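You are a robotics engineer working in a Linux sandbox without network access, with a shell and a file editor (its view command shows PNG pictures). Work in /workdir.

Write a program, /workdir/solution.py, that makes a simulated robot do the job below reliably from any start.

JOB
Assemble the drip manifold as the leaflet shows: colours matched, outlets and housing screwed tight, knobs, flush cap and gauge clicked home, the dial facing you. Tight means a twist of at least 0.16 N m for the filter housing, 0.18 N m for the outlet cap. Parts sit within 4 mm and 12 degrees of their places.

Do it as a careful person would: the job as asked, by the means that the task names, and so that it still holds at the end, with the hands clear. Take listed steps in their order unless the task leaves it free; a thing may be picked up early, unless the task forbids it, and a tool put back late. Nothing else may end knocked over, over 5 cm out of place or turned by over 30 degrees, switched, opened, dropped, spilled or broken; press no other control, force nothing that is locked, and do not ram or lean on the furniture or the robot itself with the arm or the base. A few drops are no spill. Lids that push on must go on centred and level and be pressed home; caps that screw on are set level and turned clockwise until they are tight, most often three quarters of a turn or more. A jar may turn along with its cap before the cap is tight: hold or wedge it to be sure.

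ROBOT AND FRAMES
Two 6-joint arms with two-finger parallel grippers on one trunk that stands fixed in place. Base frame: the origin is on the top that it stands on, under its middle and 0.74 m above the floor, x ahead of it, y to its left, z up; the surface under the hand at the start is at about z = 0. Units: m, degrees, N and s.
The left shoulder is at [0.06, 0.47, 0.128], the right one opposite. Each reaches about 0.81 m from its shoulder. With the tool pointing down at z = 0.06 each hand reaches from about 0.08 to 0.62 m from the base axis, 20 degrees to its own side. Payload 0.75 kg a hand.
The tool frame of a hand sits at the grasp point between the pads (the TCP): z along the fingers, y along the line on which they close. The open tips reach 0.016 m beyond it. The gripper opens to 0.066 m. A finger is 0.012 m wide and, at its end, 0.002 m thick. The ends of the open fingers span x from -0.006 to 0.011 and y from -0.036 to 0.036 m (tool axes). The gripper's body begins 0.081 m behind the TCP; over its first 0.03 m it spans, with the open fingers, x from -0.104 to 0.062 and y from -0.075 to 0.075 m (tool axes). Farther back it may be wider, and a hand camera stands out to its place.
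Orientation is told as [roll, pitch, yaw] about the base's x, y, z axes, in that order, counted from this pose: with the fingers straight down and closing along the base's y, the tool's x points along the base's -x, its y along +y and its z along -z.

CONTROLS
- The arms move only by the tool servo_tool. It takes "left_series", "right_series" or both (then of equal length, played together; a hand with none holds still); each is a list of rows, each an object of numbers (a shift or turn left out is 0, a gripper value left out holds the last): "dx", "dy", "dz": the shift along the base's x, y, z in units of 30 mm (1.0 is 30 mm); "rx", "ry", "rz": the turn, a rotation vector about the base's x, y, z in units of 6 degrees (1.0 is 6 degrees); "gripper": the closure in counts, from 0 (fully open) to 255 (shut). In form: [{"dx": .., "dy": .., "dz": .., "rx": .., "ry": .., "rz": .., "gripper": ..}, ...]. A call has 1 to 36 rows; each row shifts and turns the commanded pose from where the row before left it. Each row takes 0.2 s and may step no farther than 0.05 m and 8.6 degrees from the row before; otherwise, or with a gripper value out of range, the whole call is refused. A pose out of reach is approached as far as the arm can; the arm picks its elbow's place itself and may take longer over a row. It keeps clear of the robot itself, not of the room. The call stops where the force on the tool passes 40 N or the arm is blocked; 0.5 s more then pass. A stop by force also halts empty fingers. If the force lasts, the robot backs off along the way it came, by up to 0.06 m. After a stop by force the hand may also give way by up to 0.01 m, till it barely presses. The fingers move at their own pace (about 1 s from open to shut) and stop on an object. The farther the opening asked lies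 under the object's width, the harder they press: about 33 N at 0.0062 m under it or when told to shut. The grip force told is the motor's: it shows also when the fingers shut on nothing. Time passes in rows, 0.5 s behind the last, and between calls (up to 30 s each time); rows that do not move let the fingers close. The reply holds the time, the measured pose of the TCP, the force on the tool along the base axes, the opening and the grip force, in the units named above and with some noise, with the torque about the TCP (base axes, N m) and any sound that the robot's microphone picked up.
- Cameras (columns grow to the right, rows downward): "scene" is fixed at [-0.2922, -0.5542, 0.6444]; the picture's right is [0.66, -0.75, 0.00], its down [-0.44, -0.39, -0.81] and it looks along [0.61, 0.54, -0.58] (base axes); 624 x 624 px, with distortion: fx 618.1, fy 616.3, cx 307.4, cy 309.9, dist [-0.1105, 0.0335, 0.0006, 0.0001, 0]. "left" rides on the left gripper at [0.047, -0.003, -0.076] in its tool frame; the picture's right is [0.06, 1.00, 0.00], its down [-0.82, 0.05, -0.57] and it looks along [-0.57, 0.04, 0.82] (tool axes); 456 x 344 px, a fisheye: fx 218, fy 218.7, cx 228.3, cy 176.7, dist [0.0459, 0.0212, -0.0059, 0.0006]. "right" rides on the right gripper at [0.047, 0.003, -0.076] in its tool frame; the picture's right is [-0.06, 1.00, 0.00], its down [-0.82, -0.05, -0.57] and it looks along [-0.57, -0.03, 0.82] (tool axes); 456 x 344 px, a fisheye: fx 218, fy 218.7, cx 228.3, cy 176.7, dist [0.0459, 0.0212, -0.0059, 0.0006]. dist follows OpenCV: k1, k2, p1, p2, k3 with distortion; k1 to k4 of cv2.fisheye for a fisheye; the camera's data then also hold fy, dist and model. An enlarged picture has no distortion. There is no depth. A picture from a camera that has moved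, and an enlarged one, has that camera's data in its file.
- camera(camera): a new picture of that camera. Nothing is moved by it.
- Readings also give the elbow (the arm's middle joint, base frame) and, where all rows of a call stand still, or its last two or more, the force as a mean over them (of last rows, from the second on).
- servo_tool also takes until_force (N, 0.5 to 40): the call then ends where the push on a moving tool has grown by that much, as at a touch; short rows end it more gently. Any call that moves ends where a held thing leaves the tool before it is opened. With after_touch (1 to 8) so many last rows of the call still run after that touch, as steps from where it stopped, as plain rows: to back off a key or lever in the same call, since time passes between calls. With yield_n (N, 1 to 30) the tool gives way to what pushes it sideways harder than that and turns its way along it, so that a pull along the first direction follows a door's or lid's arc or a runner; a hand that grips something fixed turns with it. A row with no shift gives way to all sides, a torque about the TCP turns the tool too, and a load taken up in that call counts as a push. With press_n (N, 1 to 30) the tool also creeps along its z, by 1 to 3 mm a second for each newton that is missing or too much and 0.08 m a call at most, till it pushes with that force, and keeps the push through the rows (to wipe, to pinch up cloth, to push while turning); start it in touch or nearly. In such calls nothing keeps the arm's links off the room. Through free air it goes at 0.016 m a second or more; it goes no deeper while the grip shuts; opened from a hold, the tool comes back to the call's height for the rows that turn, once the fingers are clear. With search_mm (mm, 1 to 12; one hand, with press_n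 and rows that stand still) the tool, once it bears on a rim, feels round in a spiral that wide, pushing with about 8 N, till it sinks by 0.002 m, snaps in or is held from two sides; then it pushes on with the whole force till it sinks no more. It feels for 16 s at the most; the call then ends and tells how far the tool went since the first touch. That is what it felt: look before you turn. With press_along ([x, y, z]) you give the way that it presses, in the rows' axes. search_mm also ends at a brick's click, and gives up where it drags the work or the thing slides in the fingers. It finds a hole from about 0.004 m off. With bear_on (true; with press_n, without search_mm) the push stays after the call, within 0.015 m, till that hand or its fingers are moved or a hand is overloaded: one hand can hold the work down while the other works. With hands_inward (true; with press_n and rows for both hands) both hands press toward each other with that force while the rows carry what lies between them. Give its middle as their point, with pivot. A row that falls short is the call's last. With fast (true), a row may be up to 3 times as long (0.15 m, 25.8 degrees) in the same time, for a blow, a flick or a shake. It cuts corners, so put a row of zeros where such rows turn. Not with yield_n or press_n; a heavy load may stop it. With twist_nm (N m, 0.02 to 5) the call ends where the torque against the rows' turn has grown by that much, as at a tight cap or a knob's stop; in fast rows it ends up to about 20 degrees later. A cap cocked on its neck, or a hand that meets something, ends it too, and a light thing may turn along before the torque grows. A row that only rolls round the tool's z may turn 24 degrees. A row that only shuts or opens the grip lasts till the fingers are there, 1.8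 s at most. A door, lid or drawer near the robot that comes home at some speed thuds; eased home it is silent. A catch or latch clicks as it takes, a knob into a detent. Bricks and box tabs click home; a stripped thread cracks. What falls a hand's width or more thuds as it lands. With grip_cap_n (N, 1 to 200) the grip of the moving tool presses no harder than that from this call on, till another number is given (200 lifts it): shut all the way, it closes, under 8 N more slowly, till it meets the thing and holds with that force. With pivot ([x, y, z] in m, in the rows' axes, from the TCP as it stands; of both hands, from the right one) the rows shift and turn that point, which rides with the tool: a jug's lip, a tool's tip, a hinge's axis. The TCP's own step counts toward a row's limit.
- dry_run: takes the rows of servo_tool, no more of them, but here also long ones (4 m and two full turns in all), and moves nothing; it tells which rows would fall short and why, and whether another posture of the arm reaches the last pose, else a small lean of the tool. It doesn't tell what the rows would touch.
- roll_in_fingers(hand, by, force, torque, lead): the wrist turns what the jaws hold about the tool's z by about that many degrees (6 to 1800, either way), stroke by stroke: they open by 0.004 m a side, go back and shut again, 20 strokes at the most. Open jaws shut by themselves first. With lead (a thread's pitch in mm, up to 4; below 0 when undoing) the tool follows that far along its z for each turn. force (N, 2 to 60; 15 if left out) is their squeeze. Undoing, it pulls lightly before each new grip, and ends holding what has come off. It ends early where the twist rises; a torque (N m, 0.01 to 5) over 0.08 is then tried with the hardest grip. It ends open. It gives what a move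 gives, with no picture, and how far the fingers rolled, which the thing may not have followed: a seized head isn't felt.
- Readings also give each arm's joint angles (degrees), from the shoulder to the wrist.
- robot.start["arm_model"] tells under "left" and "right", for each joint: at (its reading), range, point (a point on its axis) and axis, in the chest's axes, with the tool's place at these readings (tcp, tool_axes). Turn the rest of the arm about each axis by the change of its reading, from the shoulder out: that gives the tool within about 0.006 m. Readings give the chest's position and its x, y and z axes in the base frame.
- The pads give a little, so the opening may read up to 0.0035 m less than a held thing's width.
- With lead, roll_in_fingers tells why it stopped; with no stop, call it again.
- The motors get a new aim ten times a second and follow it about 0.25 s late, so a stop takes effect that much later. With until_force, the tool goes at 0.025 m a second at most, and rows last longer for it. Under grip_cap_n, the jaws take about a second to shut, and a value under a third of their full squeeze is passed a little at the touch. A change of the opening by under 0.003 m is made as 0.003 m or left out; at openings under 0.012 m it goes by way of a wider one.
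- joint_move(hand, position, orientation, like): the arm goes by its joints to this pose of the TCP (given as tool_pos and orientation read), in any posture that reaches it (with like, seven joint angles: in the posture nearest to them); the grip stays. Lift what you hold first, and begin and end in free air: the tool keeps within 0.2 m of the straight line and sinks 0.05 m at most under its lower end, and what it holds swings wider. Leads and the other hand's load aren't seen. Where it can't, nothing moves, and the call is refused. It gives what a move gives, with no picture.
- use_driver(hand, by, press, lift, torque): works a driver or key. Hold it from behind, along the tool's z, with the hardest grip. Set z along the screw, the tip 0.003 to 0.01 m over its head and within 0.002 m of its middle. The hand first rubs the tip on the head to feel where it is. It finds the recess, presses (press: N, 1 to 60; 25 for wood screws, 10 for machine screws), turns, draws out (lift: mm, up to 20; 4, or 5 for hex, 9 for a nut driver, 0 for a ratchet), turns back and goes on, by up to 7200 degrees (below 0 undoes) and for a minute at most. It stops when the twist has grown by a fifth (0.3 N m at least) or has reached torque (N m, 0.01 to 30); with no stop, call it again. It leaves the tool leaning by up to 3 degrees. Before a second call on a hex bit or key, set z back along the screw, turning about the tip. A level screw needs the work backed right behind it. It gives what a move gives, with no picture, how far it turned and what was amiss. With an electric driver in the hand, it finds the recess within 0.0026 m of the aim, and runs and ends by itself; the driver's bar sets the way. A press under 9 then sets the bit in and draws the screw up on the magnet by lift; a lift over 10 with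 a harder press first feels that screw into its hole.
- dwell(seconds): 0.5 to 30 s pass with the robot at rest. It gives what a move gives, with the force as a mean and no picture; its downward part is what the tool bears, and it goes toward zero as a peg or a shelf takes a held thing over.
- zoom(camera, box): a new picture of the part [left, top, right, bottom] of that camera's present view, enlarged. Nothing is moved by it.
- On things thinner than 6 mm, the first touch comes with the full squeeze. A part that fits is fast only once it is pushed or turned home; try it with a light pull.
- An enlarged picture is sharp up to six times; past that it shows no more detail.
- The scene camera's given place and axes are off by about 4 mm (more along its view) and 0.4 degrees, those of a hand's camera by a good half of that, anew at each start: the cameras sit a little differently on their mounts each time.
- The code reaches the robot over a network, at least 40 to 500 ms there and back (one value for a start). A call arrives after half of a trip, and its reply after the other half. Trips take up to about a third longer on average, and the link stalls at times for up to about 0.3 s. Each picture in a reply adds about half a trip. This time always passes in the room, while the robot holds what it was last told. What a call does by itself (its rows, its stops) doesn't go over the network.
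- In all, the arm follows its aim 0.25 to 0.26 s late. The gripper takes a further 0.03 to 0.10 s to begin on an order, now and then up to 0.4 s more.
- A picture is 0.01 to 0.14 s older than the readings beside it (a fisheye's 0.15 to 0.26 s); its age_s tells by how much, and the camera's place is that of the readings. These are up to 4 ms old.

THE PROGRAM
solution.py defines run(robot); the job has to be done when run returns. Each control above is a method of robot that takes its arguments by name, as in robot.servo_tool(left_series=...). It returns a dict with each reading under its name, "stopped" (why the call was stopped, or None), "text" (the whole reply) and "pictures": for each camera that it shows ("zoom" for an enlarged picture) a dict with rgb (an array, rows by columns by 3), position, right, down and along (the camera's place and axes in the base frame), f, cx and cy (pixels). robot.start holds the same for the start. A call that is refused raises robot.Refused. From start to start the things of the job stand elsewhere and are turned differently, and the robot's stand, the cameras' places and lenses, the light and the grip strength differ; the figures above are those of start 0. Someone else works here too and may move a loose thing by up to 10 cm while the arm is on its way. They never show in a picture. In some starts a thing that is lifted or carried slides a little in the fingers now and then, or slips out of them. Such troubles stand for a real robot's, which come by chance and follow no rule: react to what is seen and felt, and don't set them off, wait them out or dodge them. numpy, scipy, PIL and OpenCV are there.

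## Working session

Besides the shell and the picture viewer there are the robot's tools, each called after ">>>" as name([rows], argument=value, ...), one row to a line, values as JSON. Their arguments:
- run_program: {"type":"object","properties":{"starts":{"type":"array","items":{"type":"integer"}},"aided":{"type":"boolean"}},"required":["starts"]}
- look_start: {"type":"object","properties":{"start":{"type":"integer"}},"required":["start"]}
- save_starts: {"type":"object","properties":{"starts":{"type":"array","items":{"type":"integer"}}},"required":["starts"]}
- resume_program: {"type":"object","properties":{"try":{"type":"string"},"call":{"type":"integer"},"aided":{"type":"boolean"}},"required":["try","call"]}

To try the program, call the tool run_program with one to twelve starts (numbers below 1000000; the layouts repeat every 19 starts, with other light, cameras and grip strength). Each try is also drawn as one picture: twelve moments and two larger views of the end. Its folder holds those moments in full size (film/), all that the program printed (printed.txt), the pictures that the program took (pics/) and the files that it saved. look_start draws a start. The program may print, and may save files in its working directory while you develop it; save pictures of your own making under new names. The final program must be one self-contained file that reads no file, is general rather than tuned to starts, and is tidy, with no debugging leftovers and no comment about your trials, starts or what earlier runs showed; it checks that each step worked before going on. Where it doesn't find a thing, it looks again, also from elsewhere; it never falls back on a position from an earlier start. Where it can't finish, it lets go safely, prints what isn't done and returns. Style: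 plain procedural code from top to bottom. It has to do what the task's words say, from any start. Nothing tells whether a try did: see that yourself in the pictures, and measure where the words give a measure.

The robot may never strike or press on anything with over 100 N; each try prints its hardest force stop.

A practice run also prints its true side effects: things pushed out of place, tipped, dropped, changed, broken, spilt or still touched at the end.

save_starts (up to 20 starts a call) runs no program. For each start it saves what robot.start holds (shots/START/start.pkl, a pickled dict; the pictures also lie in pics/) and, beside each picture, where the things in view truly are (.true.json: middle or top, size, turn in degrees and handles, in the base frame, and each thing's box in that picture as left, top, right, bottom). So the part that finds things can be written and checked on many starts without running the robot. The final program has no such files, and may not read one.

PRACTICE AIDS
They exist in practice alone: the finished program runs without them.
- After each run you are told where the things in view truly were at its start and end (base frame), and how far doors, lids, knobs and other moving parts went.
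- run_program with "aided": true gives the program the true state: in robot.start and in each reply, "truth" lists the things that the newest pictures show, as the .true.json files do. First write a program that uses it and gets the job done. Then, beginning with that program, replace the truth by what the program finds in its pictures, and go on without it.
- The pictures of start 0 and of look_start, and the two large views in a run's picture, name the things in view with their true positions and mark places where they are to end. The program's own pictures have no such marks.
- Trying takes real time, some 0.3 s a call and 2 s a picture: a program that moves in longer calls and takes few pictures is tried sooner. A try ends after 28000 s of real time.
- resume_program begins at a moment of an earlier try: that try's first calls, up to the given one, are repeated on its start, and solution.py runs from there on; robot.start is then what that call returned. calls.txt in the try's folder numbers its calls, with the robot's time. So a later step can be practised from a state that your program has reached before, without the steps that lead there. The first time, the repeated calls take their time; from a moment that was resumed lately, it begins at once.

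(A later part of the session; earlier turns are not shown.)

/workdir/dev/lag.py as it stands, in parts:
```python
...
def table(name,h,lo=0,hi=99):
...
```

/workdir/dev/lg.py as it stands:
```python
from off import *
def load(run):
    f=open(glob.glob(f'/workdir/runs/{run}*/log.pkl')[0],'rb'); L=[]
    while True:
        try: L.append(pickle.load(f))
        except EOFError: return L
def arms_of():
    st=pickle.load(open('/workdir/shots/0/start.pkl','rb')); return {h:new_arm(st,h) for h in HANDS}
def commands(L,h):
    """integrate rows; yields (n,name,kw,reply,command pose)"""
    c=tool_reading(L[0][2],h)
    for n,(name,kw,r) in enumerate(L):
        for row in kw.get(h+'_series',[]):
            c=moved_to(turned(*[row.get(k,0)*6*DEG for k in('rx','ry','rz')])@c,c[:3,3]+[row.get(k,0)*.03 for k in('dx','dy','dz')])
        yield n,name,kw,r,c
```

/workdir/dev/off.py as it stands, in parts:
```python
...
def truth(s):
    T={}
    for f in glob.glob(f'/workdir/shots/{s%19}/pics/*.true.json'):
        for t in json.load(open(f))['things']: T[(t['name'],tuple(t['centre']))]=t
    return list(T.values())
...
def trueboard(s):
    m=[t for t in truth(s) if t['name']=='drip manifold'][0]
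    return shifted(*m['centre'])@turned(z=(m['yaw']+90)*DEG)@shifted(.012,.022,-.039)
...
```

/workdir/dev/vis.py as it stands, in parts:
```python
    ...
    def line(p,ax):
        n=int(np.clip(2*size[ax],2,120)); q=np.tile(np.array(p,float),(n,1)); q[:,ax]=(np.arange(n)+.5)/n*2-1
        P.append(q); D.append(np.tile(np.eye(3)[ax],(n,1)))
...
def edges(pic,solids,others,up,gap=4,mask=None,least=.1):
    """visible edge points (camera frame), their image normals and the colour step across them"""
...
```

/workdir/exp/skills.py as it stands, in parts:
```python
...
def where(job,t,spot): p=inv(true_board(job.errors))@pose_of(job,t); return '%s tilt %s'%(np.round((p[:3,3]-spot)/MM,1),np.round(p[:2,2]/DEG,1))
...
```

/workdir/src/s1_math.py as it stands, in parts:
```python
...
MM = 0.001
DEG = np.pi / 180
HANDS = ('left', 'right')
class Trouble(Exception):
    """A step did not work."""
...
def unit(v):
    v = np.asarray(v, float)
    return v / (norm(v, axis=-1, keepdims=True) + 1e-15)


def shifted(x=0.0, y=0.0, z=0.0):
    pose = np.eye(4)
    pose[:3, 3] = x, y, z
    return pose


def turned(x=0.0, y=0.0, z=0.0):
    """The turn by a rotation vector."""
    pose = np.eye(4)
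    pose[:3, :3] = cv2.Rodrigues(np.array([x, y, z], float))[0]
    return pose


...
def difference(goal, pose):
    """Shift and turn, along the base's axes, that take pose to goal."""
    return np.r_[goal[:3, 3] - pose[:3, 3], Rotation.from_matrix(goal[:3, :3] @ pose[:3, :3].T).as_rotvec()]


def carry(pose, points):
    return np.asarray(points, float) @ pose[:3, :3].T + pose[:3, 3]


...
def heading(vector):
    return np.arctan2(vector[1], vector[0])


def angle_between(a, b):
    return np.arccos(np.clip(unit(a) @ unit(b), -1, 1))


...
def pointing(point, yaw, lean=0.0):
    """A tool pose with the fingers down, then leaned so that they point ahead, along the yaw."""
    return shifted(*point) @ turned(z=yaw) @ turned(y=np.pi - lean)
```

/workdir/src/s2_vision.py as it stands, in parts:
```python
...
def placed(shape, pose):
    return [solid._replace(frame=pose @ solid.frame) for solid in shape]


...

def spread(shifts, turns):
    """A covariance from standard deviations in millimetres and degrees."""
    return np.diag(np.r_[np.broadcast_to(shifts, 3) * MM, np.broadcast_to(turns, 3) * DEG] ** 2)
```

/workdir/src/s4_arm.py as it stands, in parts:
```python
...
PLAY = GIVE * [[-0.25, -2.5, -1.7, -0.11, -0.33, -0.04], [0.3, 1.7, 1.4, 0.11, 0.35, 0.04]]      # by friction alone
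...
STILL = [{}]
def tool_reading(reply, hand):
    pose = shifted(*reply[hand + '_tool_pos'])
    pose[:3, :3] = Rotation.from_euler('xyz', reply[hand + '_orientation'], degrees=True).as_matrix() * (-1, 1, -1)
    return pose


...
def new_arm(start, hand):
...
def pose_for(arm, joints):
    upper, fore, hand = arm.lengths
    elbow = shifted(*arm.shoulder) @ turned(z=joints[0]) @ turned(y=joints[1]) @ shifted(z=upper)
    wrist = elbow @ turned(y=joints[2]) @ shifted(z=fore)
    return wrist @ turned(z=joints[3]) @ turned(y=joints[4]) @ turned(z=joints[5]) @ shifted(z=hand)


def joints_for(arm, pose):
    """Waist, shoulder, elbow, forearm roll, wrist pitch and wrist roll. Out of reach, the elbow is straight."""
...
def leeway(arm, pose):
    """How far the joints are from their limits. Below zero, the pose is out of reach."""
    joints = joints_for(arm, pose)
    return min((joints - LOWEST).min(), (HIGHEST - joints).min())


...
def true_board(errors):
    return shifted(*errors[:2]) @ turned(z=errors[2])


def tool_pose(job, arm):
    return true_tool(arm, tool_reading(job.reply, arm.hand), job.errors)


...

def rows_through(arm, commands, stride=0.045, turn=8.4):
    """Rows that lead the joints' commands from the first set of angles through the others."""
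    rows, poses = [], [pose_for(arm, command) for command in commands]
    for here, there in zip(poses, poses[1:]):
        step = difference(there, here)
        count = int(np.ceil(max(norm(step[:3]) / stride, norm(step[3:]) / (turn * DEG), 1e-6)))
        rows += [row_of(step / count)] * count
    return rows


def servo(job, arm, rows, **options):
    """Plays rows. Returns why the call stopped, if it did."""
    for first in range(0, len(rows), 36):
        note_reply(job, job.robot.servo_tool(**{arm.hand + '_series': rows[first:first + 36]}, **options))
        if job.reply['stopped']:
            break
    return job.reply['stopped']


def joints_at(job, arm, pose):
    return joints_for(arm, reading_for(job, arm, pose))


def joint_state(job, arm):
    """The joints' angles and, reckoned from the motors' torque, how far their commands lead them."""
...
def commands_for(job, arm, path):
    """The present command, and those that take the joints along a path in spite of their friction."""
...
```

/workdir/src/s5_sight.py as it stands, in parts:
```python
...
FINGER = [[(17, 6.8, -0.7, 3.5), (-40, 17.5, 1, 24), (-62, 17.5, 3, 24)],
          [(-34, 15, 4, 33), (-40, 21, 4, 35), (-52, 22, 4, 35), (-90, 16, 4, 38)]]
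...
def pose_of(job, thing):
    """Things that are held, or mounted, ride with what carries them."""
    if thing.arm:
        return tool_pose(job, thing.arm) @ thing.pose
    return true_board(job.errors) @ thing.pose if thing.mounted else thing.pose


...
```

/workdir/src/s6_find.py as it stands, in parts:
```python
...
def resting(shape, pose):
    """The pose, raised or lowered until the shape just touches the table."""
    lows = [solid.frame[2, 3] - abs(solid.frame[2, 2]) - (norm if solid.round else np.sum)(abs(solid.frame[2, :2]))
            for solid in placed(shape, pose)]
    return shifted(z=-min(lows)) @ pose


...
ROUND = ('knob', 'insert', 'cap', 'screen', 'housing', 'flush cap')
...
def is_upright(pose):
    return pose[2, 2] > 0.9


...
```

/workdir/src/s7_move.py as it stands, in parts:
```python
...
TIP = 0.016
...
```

```bash
cd /workdir && cat runs/026*/dev.txt | cut -c1-200; cat > dev/t7.py <<'E'
from lg import *
L=load('026'); A=arms_of(); arm=A['right']
for n,name,kw,r,c in commands(L,'right'):
    if name!='servo_tool': continue
    job=SimpleNamespace(reply=r); j,l=joint_state(job,arm); m=tool_reading(r,'right'); e=pose_for(arm,j+l)
    print(n,len(kw['right_series']),'int-meas',difference(c,m)[:3]/MM,difference(c,m)[3:]/DEG,'est-meas',difference(e,m)[:3]/MM,difference(e,m)[3:]/DEG, 'dj',(joints_for(arm,c)-j)/DEG)
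E
cd dev && python t7.py
```

```text
#2 at 5.00 e [-1.48  0.25 -3.6 ] [-0.4  -0.01] j6 -1.05 tau [ 0.24  1.02  1.24  0.08 -0.37  0.01] {}
#3 roll 40 8 7.00 e [-2.44  1.27 -5.  ] [-1.02 -0.46] j6 39.46 tau [ 0.05  1.49 -0.47 -0.04 -0.07  0.04] {}
#4 roll 40 8 8.90 e [-2.81  0.65 -5.  ] [-1.14 -1.45] j6 79.51 tau [ 0.34  1.57 -0.64  0.1   0.26  0.03] {}
#5 roll 40 8 10.80 e [-2.37  1.34 -5.1 ] [-1.79 -2.21] j6 119.98 tau [ 0.35  1.21 -0.16 -0.03  0.15  0.04] {}
#6 roll 35 8 12.80 e [-2.51  1.2  -4.4 ] [-2.01 -3.19] j6 155.57 tau [ 0.39  1.49 -1.43 -0.11  0.37  0.05] {}
#7 roll -40 8 14.70 e [-3.03  2.92 -5.2 ] [-2.44 -2.52] j6 115.38 tau [-0.36  1.46 -1.58  0.1   0.37 -0.05] {}
#8 roll -40 8 16.70 e [-2.3   3.88 -5.2 ] [-2.71 -1.8 ] j6 75.48 tau [ 0.1   1.34 -0.27 -0.08  0.24  0.01] {}
#9 roll -75 8 19.50 e [-1.59  3.72 -5.2 ] [-3.89 -0.53] j6 0.11 tau [-0.32  1.8  -1.22  0.09  0.38 -0.01] {}
#10 roll -40 8 21.50 e [-2.06  2.04 -4.8 ] [-4.57  0.43] j6 -40.40 tau [-0.35  1.5  -1.04  0.07  0.37 -0.03] {}
#11 roll -40 8 23.40 e [-1.97  2.96 -5.1 ] [-4.59  1.59] j6 -80.63 tau [-0.32  1.13 -0.62 -0.    0.22 -0.05] {}
#12 roll -40 8 25.40 e [-2.04  2.89 -5.1 ] [-5.07  2.11] j6 -120.99 tau [-0.17  1.19  0.77  0.07 -0.24 -0.01] {}
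#13 roll -35 8 27.40 e [-2.04  2.75 -4.9 ] [-5.25  3.16] j6 -156.18 tau [-0.11  0.97  0.23  0.11 -0.14 -0.03] {}
#14 roll 40 8 29.30 e [-1.93  1.75 -5.6 ] [-5.55  2.31] j6 -116.39 tau [ 0.06  1.17 -1.05  0.    0.28  0.01] {}
#15 roll 40 8 31.30 e [-2.08  1.33 -4.9 ] [-5.85  1.71] j6 -75.98 tau [ 0.19  1.98 -0.96  0.03  0.36  0.02] {}
#16 roll 75 8 34.10 e [-1.81  1.04 -4.8 ] [-7.09  0.28] j6 -0.92 tau [ 0.13  1.76 -1.22 -0.    0.39  0.04] {}
#17 at 37.30 e [-2.57  1.7  -4.  ] [-0.2 -0.1] j6 -0.14 tau [-0.1   1.82  0.32  0.06 -0.08 -0.  ] {}
#18 roll 155 23 39.60 e [-2.28  1.83 -5.5 ] [-3.05 -0.58] j6 154.77 tau [-0.38  1.2  -0.64  0.08 -0.02  0.04] {}
#19 roll -155 23 42.00 e [-2.19  2.47 -5.4 ] [-4.99  0.28] j6 0.02 tau [-0.32  1.93 -1.16 -0.06  0.36 -0.04] {}
#20 roll -155 23 44.40 e [-1.94  1.61 -5.4 ] [-7.83  1.17] j6 -154.88 tau [ 0.22  2.06 -0.8  -0.    0.38  0.01] {}
#21 roll 155 23 46.80 e [-1.61  3.16 -5.2 ] [-11.04   0.47] j6 -0.36 tau [-0.28  1.87 -0.93  0.1   0.36  0.03] {}
#22 roll 155 23 49.10 e [-1.12  2.93 -5.2 ] [-13.88   0.05] j6 154.73 tau [-0.31  1.67 -0.88  0.12  0.38 -0.03] {}
#23 roll -310 23 52.90 e [  0.41   1.9  -23.  ] [-16.55  -1.18] j6 -154.90 tau [ 0.18 -2.95 -0.14  0.12 -0.27 -0.06] {}
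#24 roll 310 23 56.80 e [ -0.42   2.63 -22.5 ] [-16.88   0.03] j6 154.74 tau [-0.09 -2.9  -0.6  -0.08 -0.2   0.04] {}
1 7 int-meas [ 2.96  1.84 -2.75] [-0.59 -0.86  0.27] est-meas [ 2.56  0.89 -4.62] [-0.27  0.17 -0.12] dj [ 0.31  0.68 -0.61 -1.04 -0.23 -0.12]
2 11 int-meas [-0.11  2.46 -4.14] [-0.7  -0.46 -0.25] est-meas [-1.35  0.46 -6.57] [-0.41  0.53  0.08] dj [ 0.53  0.6  -0.2  -0.81 -0.2   0.81]
3 6 int-meas [ 1.29  2.46 -2.74] [-0.51 -0.14 -0.06] est-meas [ 0.8   0.85 -4.86] [-0.36  0.25 -0.08] dj [ 0.26  0.89 -0.95 -0.44  0.34  0.33]
4 6 int-meas [ 1.09  3.16 -2.74] [ 0.04  0.67 -0.35] est-meas [-0.95  1.6  -4.82] [-0.4   0.55  0.06] dj [-0.06  1.12 -1.34  0.53  0.65  0.27]
5 6 int-meas [ 1.29  2.36 -2.64] [ 1.03  0.47 -0.25] est-meas [-0.83  0.88 -4.38] [-0.47  0.36  0.05] dj [-0.34  0.28  0.01  1.03 -0.73 -0.1 ]
6 6 int-meas [ 1.29  2.56 -3.34] [1.65 0.16 0.03] est-meas [ 0.18  1.67 -2.84] [-0.39  0.15  0.04] dj [-0.4  -0.26  1.01  1.22 -1.89 -0.38]
7 6 int-meas [ 2.89  1.76 -2.54] [ 1.02  0.68 -0.16] est-meas [ 1.69  0.48 -2.48] [-0.16  0.32 -0.05] dj [-0.58  0.56 -0.49  1.17 -0.38 -0.43]
8 6 int-meas [ 3.09  0.56 -2.54] [0.21 0.65 0.11] est-meas [-0.04  0.02 -4.66] [-0.58  0.39  0.03] dj [-0.46  0.87 -0.98  0.59  0.38 -0.59]
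9 10 int-meas [ 2.49  0.16 -2.54] [-0.63 -0.49  0.3 ] est-meas [ 1.26  0.18 -4.57] [-0.38  0.52 -0.12] dj [ 0.12  0.57 -0.47 -0.8   0.02 -0.18]
10 6 int-meas [ 1.59  1.66 -2.94] [-0.06 -1.59  0.31] est-meas [ 1.24 -0.21 -3.75] [-0.34  0.46 -0.07] dj [ 0.48 -0.34  1.09 -1.19 -1.79  0.17]
11 6 int-meas [ 2.19  0.96 -2.64] [ 0.43 -1.8   0.3 ] est-meas [ 1.22 -0.51 -3.16] [-0.31  0.31 -0.01] dj [ 0.3  -0.81  1.79 -1.01 -2.53 -0.04]
12 6 int-meas [ 2.19  1.06 -2.64] [ 1.59 -1.56 -0.03] est-meas [ 0.14 -0.35 -6.23] [-0.41  0.52 -0.05] dj [-0.09 -1.4   2.78 -0.03 -3.6  -0.19]
13 6 int-meas [ 2.09  1.16 -2.84] [ 1.84 -0.93  0.02] est-meas [ 0.12  0.24 -4.28] [-0.2   0.41  0.02] dj [-0.32 -1.17  2.46  0.59 -3.22 -0.53]
14 6 int-meas [ 1.29  1.76 -2.14] [ 1.28 -1.51 -0.23] est-meas [ 0.42  0.8  -2.44] [-0.24  0.24  0.01] dj [ 0.1  -1.23  2.39 -0.18 -3.14  0.21]
15 6 int-meas [ 1.09  2.16 -2.84] [ 0.47 -1.85  0.16] est-meas [-0.16  1.08 -5.8 ] [-0.56  0.58  0.05] dj [ 0.48 -0.87  1.92 -1.   -2.67  0.25]
16 10 int-meas [ 0.69  2.16 -2.94] [-0.77 -0.87 -0.03] est-meas [ 0.24  0.98 -4.43] [-0.46  0.41 -0.04] dj [ 0.55  0.52 -0.33 -1.1  -0.21  0.54]
17 12 int-meas [ 1.73  2.48 -4.11] [-0.78 -0.5  -0.09] est-meas [ 0.14  0.01 -7.8 ] [-0.6   0.67 -0.05] dj [ 0.41  0.94 -0.75 -0.9   0.06  0.53]
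18 8 int-meas [ 1.63  2.18 -2.61] [ 1.47  0.18 -0.41] est-meas [ 1.6   0.12 -3.44] [-0.13  0.27 -0.26] dj [-0.42 -0.14  0.7   1.14 -1.51 -0.03]
19 8 int-meas [ 2.03  1.68 -2.71] [-0.71 -0.93  0.19] est-meas [ 1.75 -0.33 -5.2 ] [-0.56  0.44 -0.04] dj [ 0.42  0.57 -0.46 -1.14 -0.22  0.22]
20 8 int-meas [ 1.23  2.08 -2.71] [ 1.67 -0.96  0.4 ] est-meas [-0.34  0.84 -6.41] [-0.67  0.63  0.08] dj [-0.1  -1.15  2.37  0.39 -3.08 -0.56]
21 8 int-meas [ 2.13  0.78 -2.91] [-0.64 -0.65 -0.14] est-meas [ 0.8  -0.08 -5.43] [-0.48  0.61 -0.19] dj [ 0.22  0.6  -0.51 -0.86 -0.07  0.3 ]
22 8 int-meas [ 1.63  0.58 -2.91] [ 1.5   0.08 -0.5 ] est-meas [ 0.69 -0.29 -4.77] [-0.41  0.61 -0.05] dj [-0.52 -0.81  1.88  1.11 -2.11  0.09]
23 15 int-meas [-0.17  0.18 14.89] [ 3.39 -2.16  0.13] est-meas [-0.53  1.21 11.65] [ 1.32 -0.94  0.25] dj [-0.22 -4.28  4.31  0.67 -3.98 -0.23]
24 15 int-meas [ 0.93  0.28 14.39] [ 2.88 -1.35 -0.48] est-meas [ 1.06  0.12 12.25] [ 1.16 -1.27 -0.16] dj [-0.44 -2.89  2.02  1.03 -2.15  0.13]
```

```bash
cd /workdir && cat > dev/t8.py <<'E'
from lg import *
from scipy.optimize import least_squares
A=arms_of(); segs=[]
for d in sorted(glob.glob('/workdir/runs/0*/log.pkl')):
    run=d.split('/')[-2]
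    if not 9<=int(run[:3])<=26: continue
    try: L=load(run)
    except Exception as e: continue
    if 'arm_model' not in L[0][2]: continue
    for h in HANDS:
        arm=new_arm(L[0][2],h); S=[]
        for n,name,kw,r,c in commands(L,h):
            if name not in('servo_tool','start','camera','zoom','dwell'): break
            if name!='servo_tool' or h+'_series' not in kw: continue
            if r['stopped'] or len(kw)>1 and set(kw)-{'left_series','right_series','grip_cap_n'} or any('reach' in k for k in r) or 'measured one' in r['text']: break
            j,l=joint_state(SimpleNamespace(reply=r),arm); S.append((j,l,c))
        if len(S)>4: segs.append((run,h,arm,S))
print([(r,h,len(S)) for r,h,a,S in segs])
def feats(arm,j):
    z=pose_for(arm,j)[:3,2]; rad=z@[np.cos(j[0]),np.sin(j[0]),0]
    return np.sin(j[1]),np.sin(j[1]+j[2]),rad
def sag(p,arm,j):
    a,b,c=feats(arm,j); return -np.array([0,p[0]*a+p[1]*b+p[2]*c,p[3]*b+p[4]*c,0,p[5]*c,0])*DEG
def res(p,sel=None,split=False):
    R=[];T=[]
    for run,h,arm,S in sel or segs:
        E=[pose_for(arm,j+l+sag(p,arm,j)) for j,l,c in S]
        X=np.array([Rotation.from_matrix(c[:3,:3].T@e[:3,:3]).as_rotvec() for (j,l,c),e in zip(S,E)]); R.append((X-X.mean(0))/DEG)
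        D=np.array([e[:3,3]-c[:3,3] for (j,l,c),e in zip(S,E)]); T.append(np.diff(D,axis=0)/MM)
    R=np.vstack(R);T=np.vstack(T)
    if split: return R,T
    return np.r_[R.ravel()/.2,T.ravel()/2]
R,T=res(np.zeros(6),split=True); print(R.std(0),T.std(0))
f=least_squares(res,np.zeros(6),loss='soft_l1'); print(f.x); R,T=res(f.x,split=True); print(R.std(0),T.std(0))
for s in segs:
    if len(s[3])>12:
        g=least_squares(lambda k:res(f.x*k[0],[s]),[1.],loss='soft_l1'); R,T=res(f.x*g.x[0],[s],True); print(s[0],s[1],g.x,R.std(0),T.std(0))
E
cd dev && time python t8.py
```

```text
Traceback (most recent call last):
  File "/workdir/dev/t8.py", line 11, in <module>
    arm=new_arm(L[0][2],h); S=[]
  File "/workdir/solution.py", line 427, in new_arm
    lens['size'] = lens.pop('rgb').shape[1::-1]
                   ^^^^^^^^^^^^^^^^^^^^^
AttributeError: 'NoneType' object has no attribute 'shape'

real	0m0.806s
user	0m0.588s
sys	0m0.148s
```

```bash
cd /workdir/dev && sed -i "s/arm=new_arm(L\[0\]\[2\],h)/arm=A[h]/" t8.py && time python t8.py
```

```text
[('009_start0', 'left', 50), ('009_start0', 'right', 8), ('009_start5', 'left', 50), ('009_start5', 'right', 8), ('010_start0', 'left', 193), ('011_start0', 'left', 40), ('012_start0', 'left', 49), ('013_start1', 'left', 8), ('013_start1', 'right', 8), ('013_start13', 'left', 8), ('013_start13', 'right', 8), ('013_start3', 'left', 8), ('013_start3', 'right', 8), ('013_start6', 'left', 8), ('013_start6', 'right', 8), ('013_start9', 'left', 8), ('013_start9', 'right', 8), ('014_start0', 'left', 5), ('014_start0', 'right', 5), ('015_start0', 'left', 5), ('015_start0', 'right', 32), ('016_start0', 'right', 17), ('017_start0', 'right', 5), ('018_start0', 'right', 14), ('019_start0', 'right', 20), ('021_start0', 'right', 25), ('022_start0',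 'left', 42), ('023_start0', 'left', 45), ('025_start0', 'right', 12), ('026_start0', 'right', 24)]
[0.52 0.51 0.19] [1.23 1.25 2.16]
[ 0.84  0.37  0.3   0.52  0.49 -0.25]
[0.22 0.24 0.18] [1.15 1.18 1.9 ]
009_start0 left [1.02] [0.16 0.22 0.19] [1.14 1.16 2.08]
009_start5 left [0.91] [0.16 0.19 0.15] [1.37 1.15 1.79]
010_start0 left [0.61] [0.14 0.21 0.14] [1.01 0.92 1.99]
011_start0 left [6.1] [0.11 0.2  0.14] [0.45 0.48 1.06]
012_start0 left [4.87] [0.11 0.14 0.14] [1.05 1.22 1.72]
015_start0 right [0.94] [0.17 0.37 0.25] [1.69 1.45 1.76]
016_start0 right [0.94] [0.17 0.17 0.16] [1.73 1.54 1.24]
018_start0 right [0.86] [0.15 0.25 0.21] [1.13 2.1  1.57]
019_start0 right [1.02] [0.15 0.21 0.21] [1.29 1.2  2.24]
021_start0 right [1.61] [0.44 0.51 0.25] [0.81 1.31 2.08]
022_start0 left [3.59] [0.15 0.15 0.17] [1.16 1.16 1.73]
023_start0 left [1.01] [0.16 0.18 0.17] [1.04 1.06 1.47]
026_start0 right [0.95] [0.16 0.17 0.22] [0.94 0.73 1.59]
real	0m9.481s
user	0m8.879s
sys	0m0.081s
```

```bash
cd /workdir/dev && cat > t9.py <<'E'
from lg import *
A=arms_of(); print(A['left'].lengths)
def need(arm,p,yaws,tips):
    for lean in range(0,91,3):
        if any(leeway(arm,pointing(p+(0,0,tips),y,lean*DEG)@shifted(z=-TIP))>=0 or leeway(arm,pointing(p+(0,0,tips),y+np.pi,-lean*DEG)@shifted(z=-TIP))>=0 for y in yaws): return lean
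    return 99
for s in range(19):
    B=trueboard(s); out=[]
    for name,spot,z,free in (('o1',(0,0),.105,1),('o2',(0,-64),.105,1),('gauge',(0,60),.135,0),('filt',(0,124),.16,1),('m1',(43,0),.14,0),('m1hi',(43,0),.21,0),('m2',(43,-64),.14,0),('m3',(43,-128),.14,0)):
        p=carry(B,[spot[0]*MM,spot[1]*MM,0])
        out.append(name+' %2d/%2d'%tuple(need(A[h],p,[heading(p-A[h].shoulder)] if free else [heading(B[:,1]),heading(-B[:,1])],z) for h in HANDS))
    print('%2d'%s,B[:2,3].round(3),' | '.join(out))
for s in (0,1,2):
    for t in truth(s):
        if t['name'] in('line marker','filter housing','pressure gauge') or 'rack' in t['name'] or 'stand' in t['name']: print(s,t)
E
python t9.py | cut -c1-330
```

```text
(np.float64(0.30587365038525305), np.float64(0.2999277579684815), np.float64(0.1997112665825341))
 0 [0.41 0.02] o1  3/12 | o2 15/ 0 | gauge  0/30 | filt  0/42 | m1 15/27 | m1hi 27/36 | m2 30/ 9 | m3 48/ 0
 1 [ 0.42 -0.03] o1 15/ 3 | o2 27/ 0 | gauge  6/21 | filt  0/36 | m1 33/18 | m1hi 42/27 | m2 48/ 0 | m3 72/ 0
 2 [0.45 0.01] o1 12/15 | o2 24/ 3 | gauge  3/36 | filt  0/45 | m1 30/33 | m1hi 39/42 | m2 45/18 | m3 63/ 3
 3 [0.43 0.03] o1  3/18 | o2 15/ 3 | gauge  0/39 | filt  0/48 | m1 18/33 | m1hi 30/42 | m2 33/18 | m3 51/ 3
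 4 [0.45 0.01] o1 12/15 | o2 24/ 3 | gauge  3/36 | filt  0/45 | m1 30/33 | m1hi 39/42 | m2 45/18 | m3 63/ 3
 5 [0.43 0.08] o1  0/27 | o2  9/12 | gauge  0/51 | filt  0/63 | m1  9/45 | m1hi 21/54 | m2 24/30 | m3 39/15
 6 [0.4  0.06] o1  0/18 | o2  6/ 3 | gauge  0/39 | filt  0/51 | m1  6/33 | m1hi 15/42 | m2 21/18 | m3 36/ 0
 7 [0.45 0.01] o1 12/15 | o2 24/ 3 | gauge  3/36 | filt  0/45 | m1 30/33 | m1hi 39/42 | m2 45/18 | m3 63/ 3
 8 [0.38 0.06] o1  0/15 | o2  3/ 3 | gauge  0/36 | filt  0/48 | m1  0/30 | m1hi 12/39 | m2 15/15 | m3 30/ 0
 9 [0.45 0.01] o1 12/15 | o2 24/ 3 | gauge  3/36 | filt  0/45 | m1 30/33 | m1hi 39/42 | m2 45/18 | m3 63/ 3
10 [0.45 0.01] o1 12/15 | o2 24/ 3 | gauge  3/36 | filt  0/45 | m1 30/33 | m1hi 39/42 | m2 45/18 | m3 63/ 3
11 [0.38 0.01] o1  0/ 6 | o2 12/ 0 | gauge  0/24 | filt  0/36 | m1 12/18 | m1hi 21/27 | m2 27/ 3 | m3 42/ 0
12 [ 0.44 -0.06] o1 24/ 0 | o2 39/ 0 | gauge 18/18 | filt  6/30 | m1 42/18 | m1hi 51/30 | m2 63/ 3 | m3 99/ 0
13 [0.45 0.01] o1 12/15 | o2 24/ 3 | gauge  3/36 | filt  0/45 | m1 30/33 | m1hi 39/42 | m2 45/18 | m3 63/ 3
14 [0.45 0.01] o1 12/15 | o2 24/ 3 | gauge  6/36 | filt  0/45 | m1 33/33 | m1hi 42/42 | m2 48/18 | m3 66/ 3
15 [0.45 0.06] o1  3/24 | o2 15/12 | gauge  0/48 | filt  0/57 | m1 18/45 | m1hi 30/54 | m2 33/30 | m3 48/15
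16 [0.45 0.01] o1 12/15 | o2 24/ 3 | gauge  3/36 | filt  0/45 | m1 30/33 | m1hi 39/42 | m2 45/18 | m3 63/ 3
17 [0.45 0.02] o1  9/18 | o2 21/ 3 | gauge  0/39 | filt  0/48 | m1 27/36 | m1hi 36/45 | m2 42/21 | m3 60/ 6
18 [0.44 0.07] o1  0/27 | o2 12/15 | gauge  0/54 | filt  0/60 | m1 12/48 | m1hi 24/60 | m2 27/33 | m3 42/18
0 {'name': 'line marker', 'centre': [0.321, -0.298, 0.056], 'size': [0.044, 0.004, 0.102], 'yaw': -89.0, 'tilt': 3, 'foot_top_z': [0.005, 0.107]}
0 {'name': 'line marker', 'centre': [0.413, -0.297, 0.056], 'size': [0.044, 0.004, 0.102], 'yaw': -89.0, 'tilt': 3, 'foot_top_z': [0.005, 0.107], 'box': [-38, 122, -24, 135]}
0 {'name': 'line marker', 'centre': [0.275, -0.299, 0.056], 'size': [0.044, 0.004, 0.102], 'yaw': -89.0, 'tilt': 3, 'foot_top_z': [0.005, 0.107]}
0 {'name': 'line marker', 'centre': [0.367, -0.298, 0.056], 'size': [0.044, 0.004, 0.102], 'yaw': -89.0, 'tilt': 3, 'foot_top_z': [0.005, 0.107]}
0 {'name': 'filter housing', 'centre': [0.459, 0.347, 0.025], 'size': [0.054, 0.054, 0.069], 'yaw': -21.0, 'tilt': 96, 'foot_top_z': [-0.005, 0.056], 'box': [291, 125, 341, 171]}
0 {'name': 'pressure gauge', 'centre': [0.264, 0.279, 0.01], 'size': [0.044, 0.021, 0.067], 'yaw': -160.0, 'tilt': 91, 'foot_top_z': [0.0, 0.021], 'box': [259, -14, 319, 28]}
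1 {'name': 'line marker', 'centre': [0.395, -0.376, 0.056], 'size': [0.044, 0.004, 0.102], 'yaw': -104.0, 'tilt': 3, 'foot_top_z': [0.005, 0.107], 'box': [-27, 122, 7, 144]}
1 {'name': 'line marker', 'centre': [0.485, -0.399, 0.056], 'size': [0.044, 0.004, 0.102], 'yaw': -104.0, 'tilt': 3, 'foot_top_z': [0.005, 0.107]}
1 {'name': 'line marker', 'centre': [0.351, -0.365, 0.056], 'size': [0.044, 0.004, 0.102], 'yaw': -104.0, 'tilt': 3, 'foot_top_z': [0.005, 0.107], 'box': [-35, 104, 2, 130]}
1 {'name': 'line marker', 'centre': [0.44, -0.388, 0.056], 'size': [0.044, 0.004, 0.102], 'yaw': -104.0, 'tilt': 3, 'foot_top_z': [0.005, 0.107], 'box': [-10, 139, 11, 154]}
1 {'name': 'filter housing', 'centre': [0.318, 0.359, 0.025], 'size': [0.054, 0.054, 0.069], 'yaw': -170.0, 'tilt': 96, 'foot_top_z': [-0.005, 0.056], 'box': [342, 56, 386, 110]}
1 {'name': 'pressure gauge', 'centre': [0.537, 0.303, 0.01], 'size': [0.044, 0.021, 0.067], 'yaw': -56.0, 'tilt': 91, 'foot_top_z': [0.0, 0.021], 'box': [291, 168, 310, 197]}
2 {'name': 'line marker', 'centre': [0.361, -0.35, 0.056], 'size': [0.044, 0.004, 0.102], 'yaw': -96.0, 'tilt': 3, 'foot_top_z': [0.005, 0.107], 'box': [-38, 110, -7, 134]}
2 {'name': 'line marker', 'centre': [0.452, -0.36, 0.056], 'size': [0.044, 0.004, 0.102], 'yaw': -96.0, 'tilt': 3, 'foot_top_z': [0.005, 0.107], 'box': [-32, 175, -28, 182]}
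2 {'name': 'line marker', 'centre': [0.315, -0.345, 0.056], 'size': [0.044, 0.004, 0.102], 'yaw': -96.0, 'tilt': 3, 'foot_top_z': [0.005, 0.107], 'box': [-33, 85, -13, 98]}
2 {'name': 'line marker', 'centre': [0.407, -0.355, 0.056], 'size': [0.044, 0.004, 0.102], 'yaw': -96.0, 'tilt': 3, 'foot_top_z': [0.005, 0.107], 'box': [-39, 133, -1, 162]}
2 {'name': 'filter housing', 'centre': [0.509, 0.29, 0.025], 'size': [0.054, 0.054, 0.069], 'yaw': 113.0, 'tilt': 96, 'foot_top_z': [-0.005, 0.056], 'box': [334, 187, 351, 204]}
2 {'name': 'pressure gauge', 'centre': [0.217, 0.107, 0.01], 'size': [0.044, 0.021, 0.067], 'yaw': 139.0, 'tilt': 91, 'foot_top_z': [0.0, 0.021], 'box': [228, -36, 280, 11]}
```

View /workdir/start0/pics/000_scene.png

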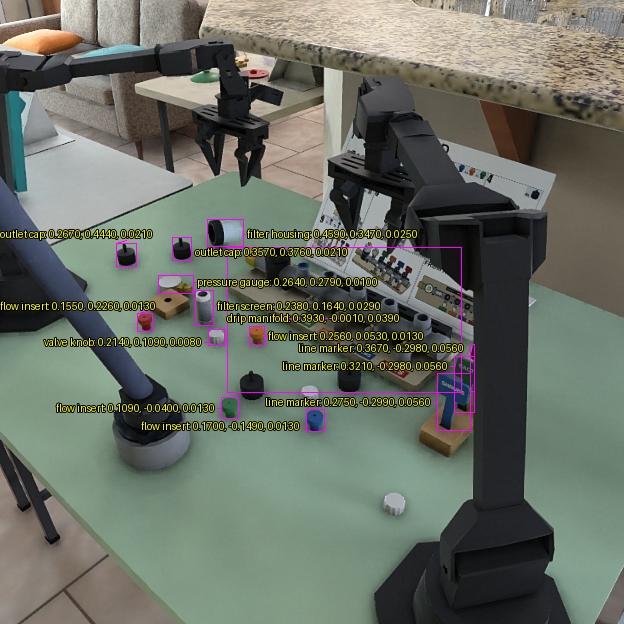

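```bash
cd /workdir && python - <<'E'
import re
def sub(f,a,b):
    s=open(f).read(); assert a in s,(f,a); open(f,'w').write(s.replace(a,b,1))
sub('src/s4_arm.py','''def rows_through(arm, commands, stride=0.045, turn=8.4):
    """Rows that lead the joints' commands from the first set of angles through the others."""
    rows, poses = [], [pose_for(arm, command) for command in commands]
''','''def against_sag(arm, joints):
    """The pose to command so that the arm's own weight leaves the joints at these angles."""
    outward = pose_for(arm, joints)[:2, 2] @ (np.cos(joints[0]), np.sin(joints[0]))
    elbow = 0.47 * np.sin(joints[1] + joints[2]) + 0.3 * outward
    return pose_for(arm, joints - np.array([0, 0.84 * np.sin(joints[1]) + elbow, elbow, 0, 0, 0]) * DEG)


def rows_through(arm, commands, stride=0.045, turn=8.4):
    """Rows that lead the joints' commands from the first set of angles through the others."""
    rows, poses = [], [against_sag(arm, command) for command in commands]
''')
sub('src/s4_arm.py','''        if job.reply['stopped']:
            break
    return job.reply['stopped']
''','''        job.heard += job.reply.get('heard', '')
        if job.reply['stopped'] or job.reply.get('heard'):  #D
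            DEV.log('   reply:', job.reply['stopped'], '| heard', job.reply.get('heard'))  #D
        if arm.held and 'left the tool' in (job.reply['stopped'] or ''):
            raise Trouble('the %s left the fingers' % arm.held.kind)
        if job.reply['stopped']:
            break
    return job.reply['stopped']
''')
sub('src/s2_vision.py','''def spread(shifts, turns):
    """A covariance from standard deviations in millimetres and degrees."""
    return np.diag(np.r_[np.broadcast_to(shifts, 3) * MM, np.broadcast_to(turns, 3) * DEG] ** 2)''',
'''def spread(shifts, turns, frame=np.eye(4)):
    """A twist's covariance, from standard deviations (mm, degrees) along the axes of a frame and about them."""
    lever = np.kron(np.eye(2), frame[:3, :3])
    lever[:3, 3:] = np.cross(frame[:3, 3], frame[:3, :3].T).T
    lever = lever * np.r_[np.broadcast_to(shifts, 3) * MM, np.broadcast_to(turns, 3) * DEG]
    return lever @ lever.T''')
E
cat > src/s7_move.py <<'E'
# ---------------------------------------------------------------- moving about

# The gripper's rail, its camera, the bracket opposite and the wrist, as boxes in the tool's frame (mm).
HAND_BOXES = [(-25, 25, -75, 75, -105, -81), (30, 62, -12, 12, -95, -68), (-104, -25, -22, 22, -150, -86),
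              (-35, 35, -35, 35, -230, -105)]
HAND_BODY = np.array([(x, y, z) for x0, x1, y0, y1, z0, z1 in HAND_BOXES for x in np.linspace(x0, x1, 4)
                      for y in np.linspace(y0, y1, 2 + (y1 - y0) // 20) for z in np.linspace(z0, z1, 3)]) * MM
TIP = 0.016
OVERHEAD = 0.165
RUN_UP = np.array([0.5, 1.2, 1.0, 0.6, 0.8, 0.6]) * DEG
SHOULDER = np.eye(6)[1]


def hand_points(opening):
    """Points on the hand's surface, in the tool's frame."""
    points = [HAND_BODY]
    for hull in FINGER:
        levels = np.array(hull)[::-1]
        z = np.linspace(levels[0, 0], levels[-1, 0], 12)
        width, inner, outer = (np.interp(z, levels[:, 0], column) for column in levels.T[1:])
        points += [np.c_[x * width, side * (opening / 2 / MM + face), z] * MM
                   for x in (-1, 0, 1) for face in (inner, outer) for side in (-1, 1)]
    return np.vstack(points)


def shape_points(shape):
    """Points on a shape's surface."""
    around = np.arange(8) * np.pi / 4
    ring = np.c_[np.cos(around), np.sin(around)]
    return np.vstack([carry(solid.frame, np.c_[ring if solid.round else ring.round(), np.full(8, z)])
                      for solid in shape for z in (-1, 0, 1)])


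def clearance(points, solids, enough=0.012):
    """The least distance between points and solids, as far as it is under what is enough."""
    frames = np.array([solid.frame for solid in solids])
    extent = abs(frames[:, :3, :3]).sum(2) + enough
    near = ((frames[:, :3, 3] + extent > points.min(0)) & (frames[:, :3, 3] - extent < points.max(0))).all(1)
    for number in np.flatnonzero(near):
        halves = norm(frames[number, :3, :3], axis=0)
        local = abs((points - frames[number, :3, 3]) @ (frames[number, :3, :3] / halves))
        beyond = local - halves
        if solids[number].round:
            beyond[:, :2] = (norm(local[:, :2], axis=1) - halves[0])[:, None] * (1, 0) - (0, 1)
        enough = min(enough, (norm(np.maximum(beyond, 0), axis=1) + np.minimum(beyond.max(1), 0)).min())
    return enough


def obstacles(job, but=None):
    """Everything that stands on the table, except one thing."""
    solids = placed(job.manifold, true_board(job.errors)) + job.fixtures
    return solids + [solid for thing in job.things if thing is not but and not thing.arm
                     for solid in placed(thing.shape, pose_of(job, thing))]


def grip_row(opening):
    return {'gripper': float(np.clip((0.066 - opening) / 0.00026, 0, 255))}


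def set_grip(job, arm, opening, force=200):
    servo(job, arm, [grip_row(opening)], grip_cap_n=force)
    return job.reply[arm.hand + '_opening']


def within_reach(arm, pose):
    """The pose, drawn towards the middle of the arm's range until the arm can take it."""
    outward = unit((pose[:3, 3] - arm.shoulder) * (1, 1, 0))
    for shift in np.arange(0, 0.2, 0.005):
        for tried in (shifted(*-shift * outward) @ pose, shifted(*shift * outward) @ pose):
            if leeway(arm, tried) >= 0:
                return tried
    return pose


def raised(arm, pose, height):
    return within_reach(arm, shifted(z=height) @ pose)


def overhead(arm, pose):
    """The pose, raised until hand and load pass over everything."""
    points = hand_points(0.066)
    if arm.held:
        points = np.vstack([points, carry(arm.held.pose, shape_points(arm.held.shape))])
    return raised(arm, pose, max(0, OVERHEAD - carry(pose, points)[:, 2].min()))


def upward(arm, pose):
    """Poses on the way from a pose to the height for travelling."""
    top = overhead(arm, pose)
    return [raised(arm, pose, height) for height in np.arange(0.04, top[2, 3] - pose[2, 3] - 0.01, 0.04)] + [top]


def travel(job, arm, goal, opening=None):
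    """Goes up, across and down to a pose. The fingers open or close on the way across."""
    rise, descent = upward(arm, tool_pose(job, arm)), upward(arm, goal)[::-1]
    first, last = joints_for(arm, rise[-1]), joints_for(arm, descent[0])
    shares = np.linspace(0, 1, 2 + int(abs(last - first).max() / (15 * DEG)))[1:-1]
    across = [overhead(arm, pose_for(arm, first + share * (last - first))) for share in shares]
    commands = commands_for(job, arm, [joints_at(job, arm, pose) for pose in rise + across + descent + [goal]])
    rows = rows_through(arm, commands, 0.049) + STILL
    if opening is not None:
        rows[len(rise)] = dict(rows[len(rise)], **grip_row(opening))
    if servo(job, arm, rows):
        raise Trouble('the %s arm was stopped on its way: %s' % (arm.hand, job.reply['stopped']))


def approach(job, arm, goal, back=0.02, again=False, stride=0.005):
    """Friction swallows small moves and fast ones scatter. So this one takes a run-up from above and arrives slowly."""
    there = joints_at(job, arm, goal)
    run_up = there - joints_at(job, arm, raised(arm, goal, back))
    run_up = np.where(run_up < -0.3 * RUN_UP, -1, 1) * np.maximum(abs(run_up), RUN_UP)
    lead = joint_state(job, arm)[1] if again else np.where(run_up > 0, PLAY[1], PLAY[0])
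    rows = rows_through(arm, commands_for(job, arm, [there - run_up]) + [there - run_up + lead])
    rows.insert(-1, {})
    if servo(job, arm, rows + rows_through(arm, [there - run_up + lead, there + lead], stride) + STILL):
        raise Trouble('the %s hand met something: %s' % (arm.hand, job.reply['stopped']))


def dip(job, arm, depth):
    """Lowers the tool a little by the shoulder alone, which keeps it best on its line."""
    joints, lead = joint_state(job, arm)
    angle = depth / norm((tool_pose(job, arm)[:3, 3] - arm.shoulder)[:2]) + max(0, PLAY[1, 1] - lead[1])
    servo(job, arm, rows_through(arm, [joints + lead, joints + lead + SHOULDER * angle], 0.005) + STILL)


def make_way(job, arm):
    """Takes the other arm to its own side."""
    other = job.arms[arm is job.arms[0]]
    if norm(tool_pose(job, other)[:3, 3] - rest_pose(other)[:3, 3]) > 0.05:
        travel(job, other, rest_pose(other))


def rest_pose(arm):
    return pointing((0.31, 0.5 * arm.side, 0.24), 0)
E
cat > src/s8_plan.py <<'E'
# ---------------------------------------------------------------- planning a move

# How a kind of thing is gripped, standing and otherwise: its width there and the fingertips' height on it (mm).
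GRIPS = {'knob': ((24.8, 3.5), (24.8, 8)), 'insert': ((25, 18), (25, 20.5)), 'cap': ((36, 7), (36, 12)),
         'screen': ((25, 42), (25, 40)), 'housing': ((45, 35), (45, 35)), 'flush cap': ((22, 3.5), (22, 8)),
         'gauge': ((20.4, 42), (44, 45)), 'marker': ((4, 79), (44, 85))}
SPINS = [turned(z=spin * DEG) for spin in range(0, 360, 15)]
STROKE = 45 * DEG


def grasps_of(thing):
    """Tool poses in the thing's frame. Flat things are taken by their faces where they stand, else by their edges."""
    tips = GRIPS[thing.kind][not is_upright(thing.pose)][1] * MM
    yaws = (0,) if thing.kind in ROUND else (90, -90) if is_upright(thing.pose) else (0, 180)
    for yaw in np.array(yaws) * DEG:
        for lean in np.arange(-150, 151, 7.5) * DEG:
            if is_upright(thing.pose):
                yield pointing((0, 0, tips + 0.006 * abs(np.sin(lean))), yaw, lean) @ shifted(z=-TIP)
            else:
                yield pointing((0, 0, tips), yaw, lean) @ shifted(z=0.003 - TIP)


def alike(thing, pose):
    """The poses in which a thing looks the same and can be gripped with the fingers level."""
    if thing.kind not in ROUND:
        return [pose]
    return [pose @ spin for spin in (SPINS if abs(pose[2, 2]) > 0.9 else SPINS[::12])]


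def above_table(tool):
    """The pose, raised if need be so that the fingertips stay off the table."""
    lowest = carry(tool, [(-0.006, 0, TIP), (0.006, 0, TIP)])[:, 2].min()
    return shifted(z=max(0, 0.001 - lowest)) @ tool


def in_range(arm, tool, entry=0.0):
    """Whether the arm reaches a pose, and the same so much higher, with a little to spare."""
    spare = unit((tool[:3, 3] - arm.shoulder) * (1, 1, 0)) * 0.005 + (0, 0, entry)
    return min(leeway(arm, tool), leeway(arm, shifted(*spare) @ tool)) > 0


def room_for(arm, solids, tool, hand):
    """The least room that the hand has on its way down to a pose."""
    points = np.vstack([carry(raised(arm, tool, height), hand) for height in (0, 0.03, 0.07, 0.12)])
    return min(clearance(points, solids), carry(tool, HAND_BODY)[:, 2].min() - 0.006)


def turned_about(frame, angle):
    """The clockwise turn about a frame's z."""
    return frame @ turned(z=-angle) @ inv(frame)


def best_frame(arm, solids, frames, grasp, hand, place=None):
    """The cost of the best of several poses for a thing in this grasp, and that pose."""
    options, best = [], (np.inf, None)
    for frame in frames:
        tool = above_table(frame @ grasp)
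        tilt = angle_between(tool[:3, 2], (0, 0, -1))
        if tilt > 67 * DEG or not in_range(arm, tool, place.entry + 0.008 if place else 0.02):
            continue
        if place and place.twist and not all(in_range(arm, turned_about(frame, by) @ tool) for by in (-STROKE, STROKE)):
            continue
        joints = joints_for(arm, tool)
        facing = heading(-tool[:, 0]) if place and place.base is None else joints[5]
        options.append(((tilt / (15 * DEG)) ** 2 + 0.6 * abs(facing) + 0.5 * abs(joints[3]), frame, tool))
    for cost, frame, tool in sorted(options, key=lambda option: option[0]):
        if cost >= best[0]:
            break
        room = room_for(arm, solids, tool, hand)
        cost += ((0.012 - room) / 0.003) ** 2
        if room > 0.0015 and cost < best[0]:
            best = cost, frame
    return best


def plan_move(job, arms, thing, frames, place=None):
    """The best arm and grasp for taking a thing to one of these poses, if there is any."""
    solids, pose, best = obstacles(job, thing), pose_of(job, thing), None
    width = GRIPS[thing.kind][not is_upright(thing.pose)][0] * MM
    opening = min(width + 0.02, 0.066)
    taking, leaving = hand_points(opening), hand_points(min(width + 0.01, 0.066))
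    grasps = [(sum((angle_between((frame @ grasp)[:3, 2], (0, 0, -1)) / (15 * DEG)) ** 2 for frame in (pose, frames[0])),
               grasp) for grasp in grasps_of(thing)]
    for least, grasp in sorted(grasps, key=lambda option: option[0]):
        if least > (best.cost if best else 42):
            break
        for arm in arms:
            cost, start = best_frame(arm, solids, alike(thing, pose), grasp, taking)
            more, end = best_frame(arm, solids, frames, grasp, leaving, place) if cost < np.inf else (np.inf, None)
            if cost + more < (best.cost if best else np.inf):
                best = SimpleNamespace(cost=cost + more, arm=arm, thing=thing, grasp=grasp, start=start, end=end,
                                       width=width, opening=opening)
    return best


def free_spots(job, thing, near):
    """Spots on the table with room round them, the best first."""
    solids, spots = obstacles(job, thing), []
    column = np.array([(0, 0, 0.01), (0, 0, 0.06)])
    for x in np.arange(0.1, 0.5, 0.02):
        for y in np.arange(-0.4, 0.41, 0.02):
            room = clearance(column + (x, y, 0), solids, 0.07)
            if room > 0.04:
                spots.append((np.hypot(x - near[0], y - near[1]) - 3 * room, x, y))
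    return [shifted(x, y) for _, x, y in sorted(spots)]


def plan_setting_down(job, thing, near, tilt):
    """A move to a free spot of the table, where the thing is to rest at this tilt."""
    rest = resting(thing.shape, turned(y=tilt * DEG))
    for spot in free_spots(job, thing, near)[:24:4]:
        plan = plan_move(job, job.arms, thing, [spot @ spin @ rest for spin in SPINS])
        if plan:
            return plan
    return None
E
```

```text
(no output)
```

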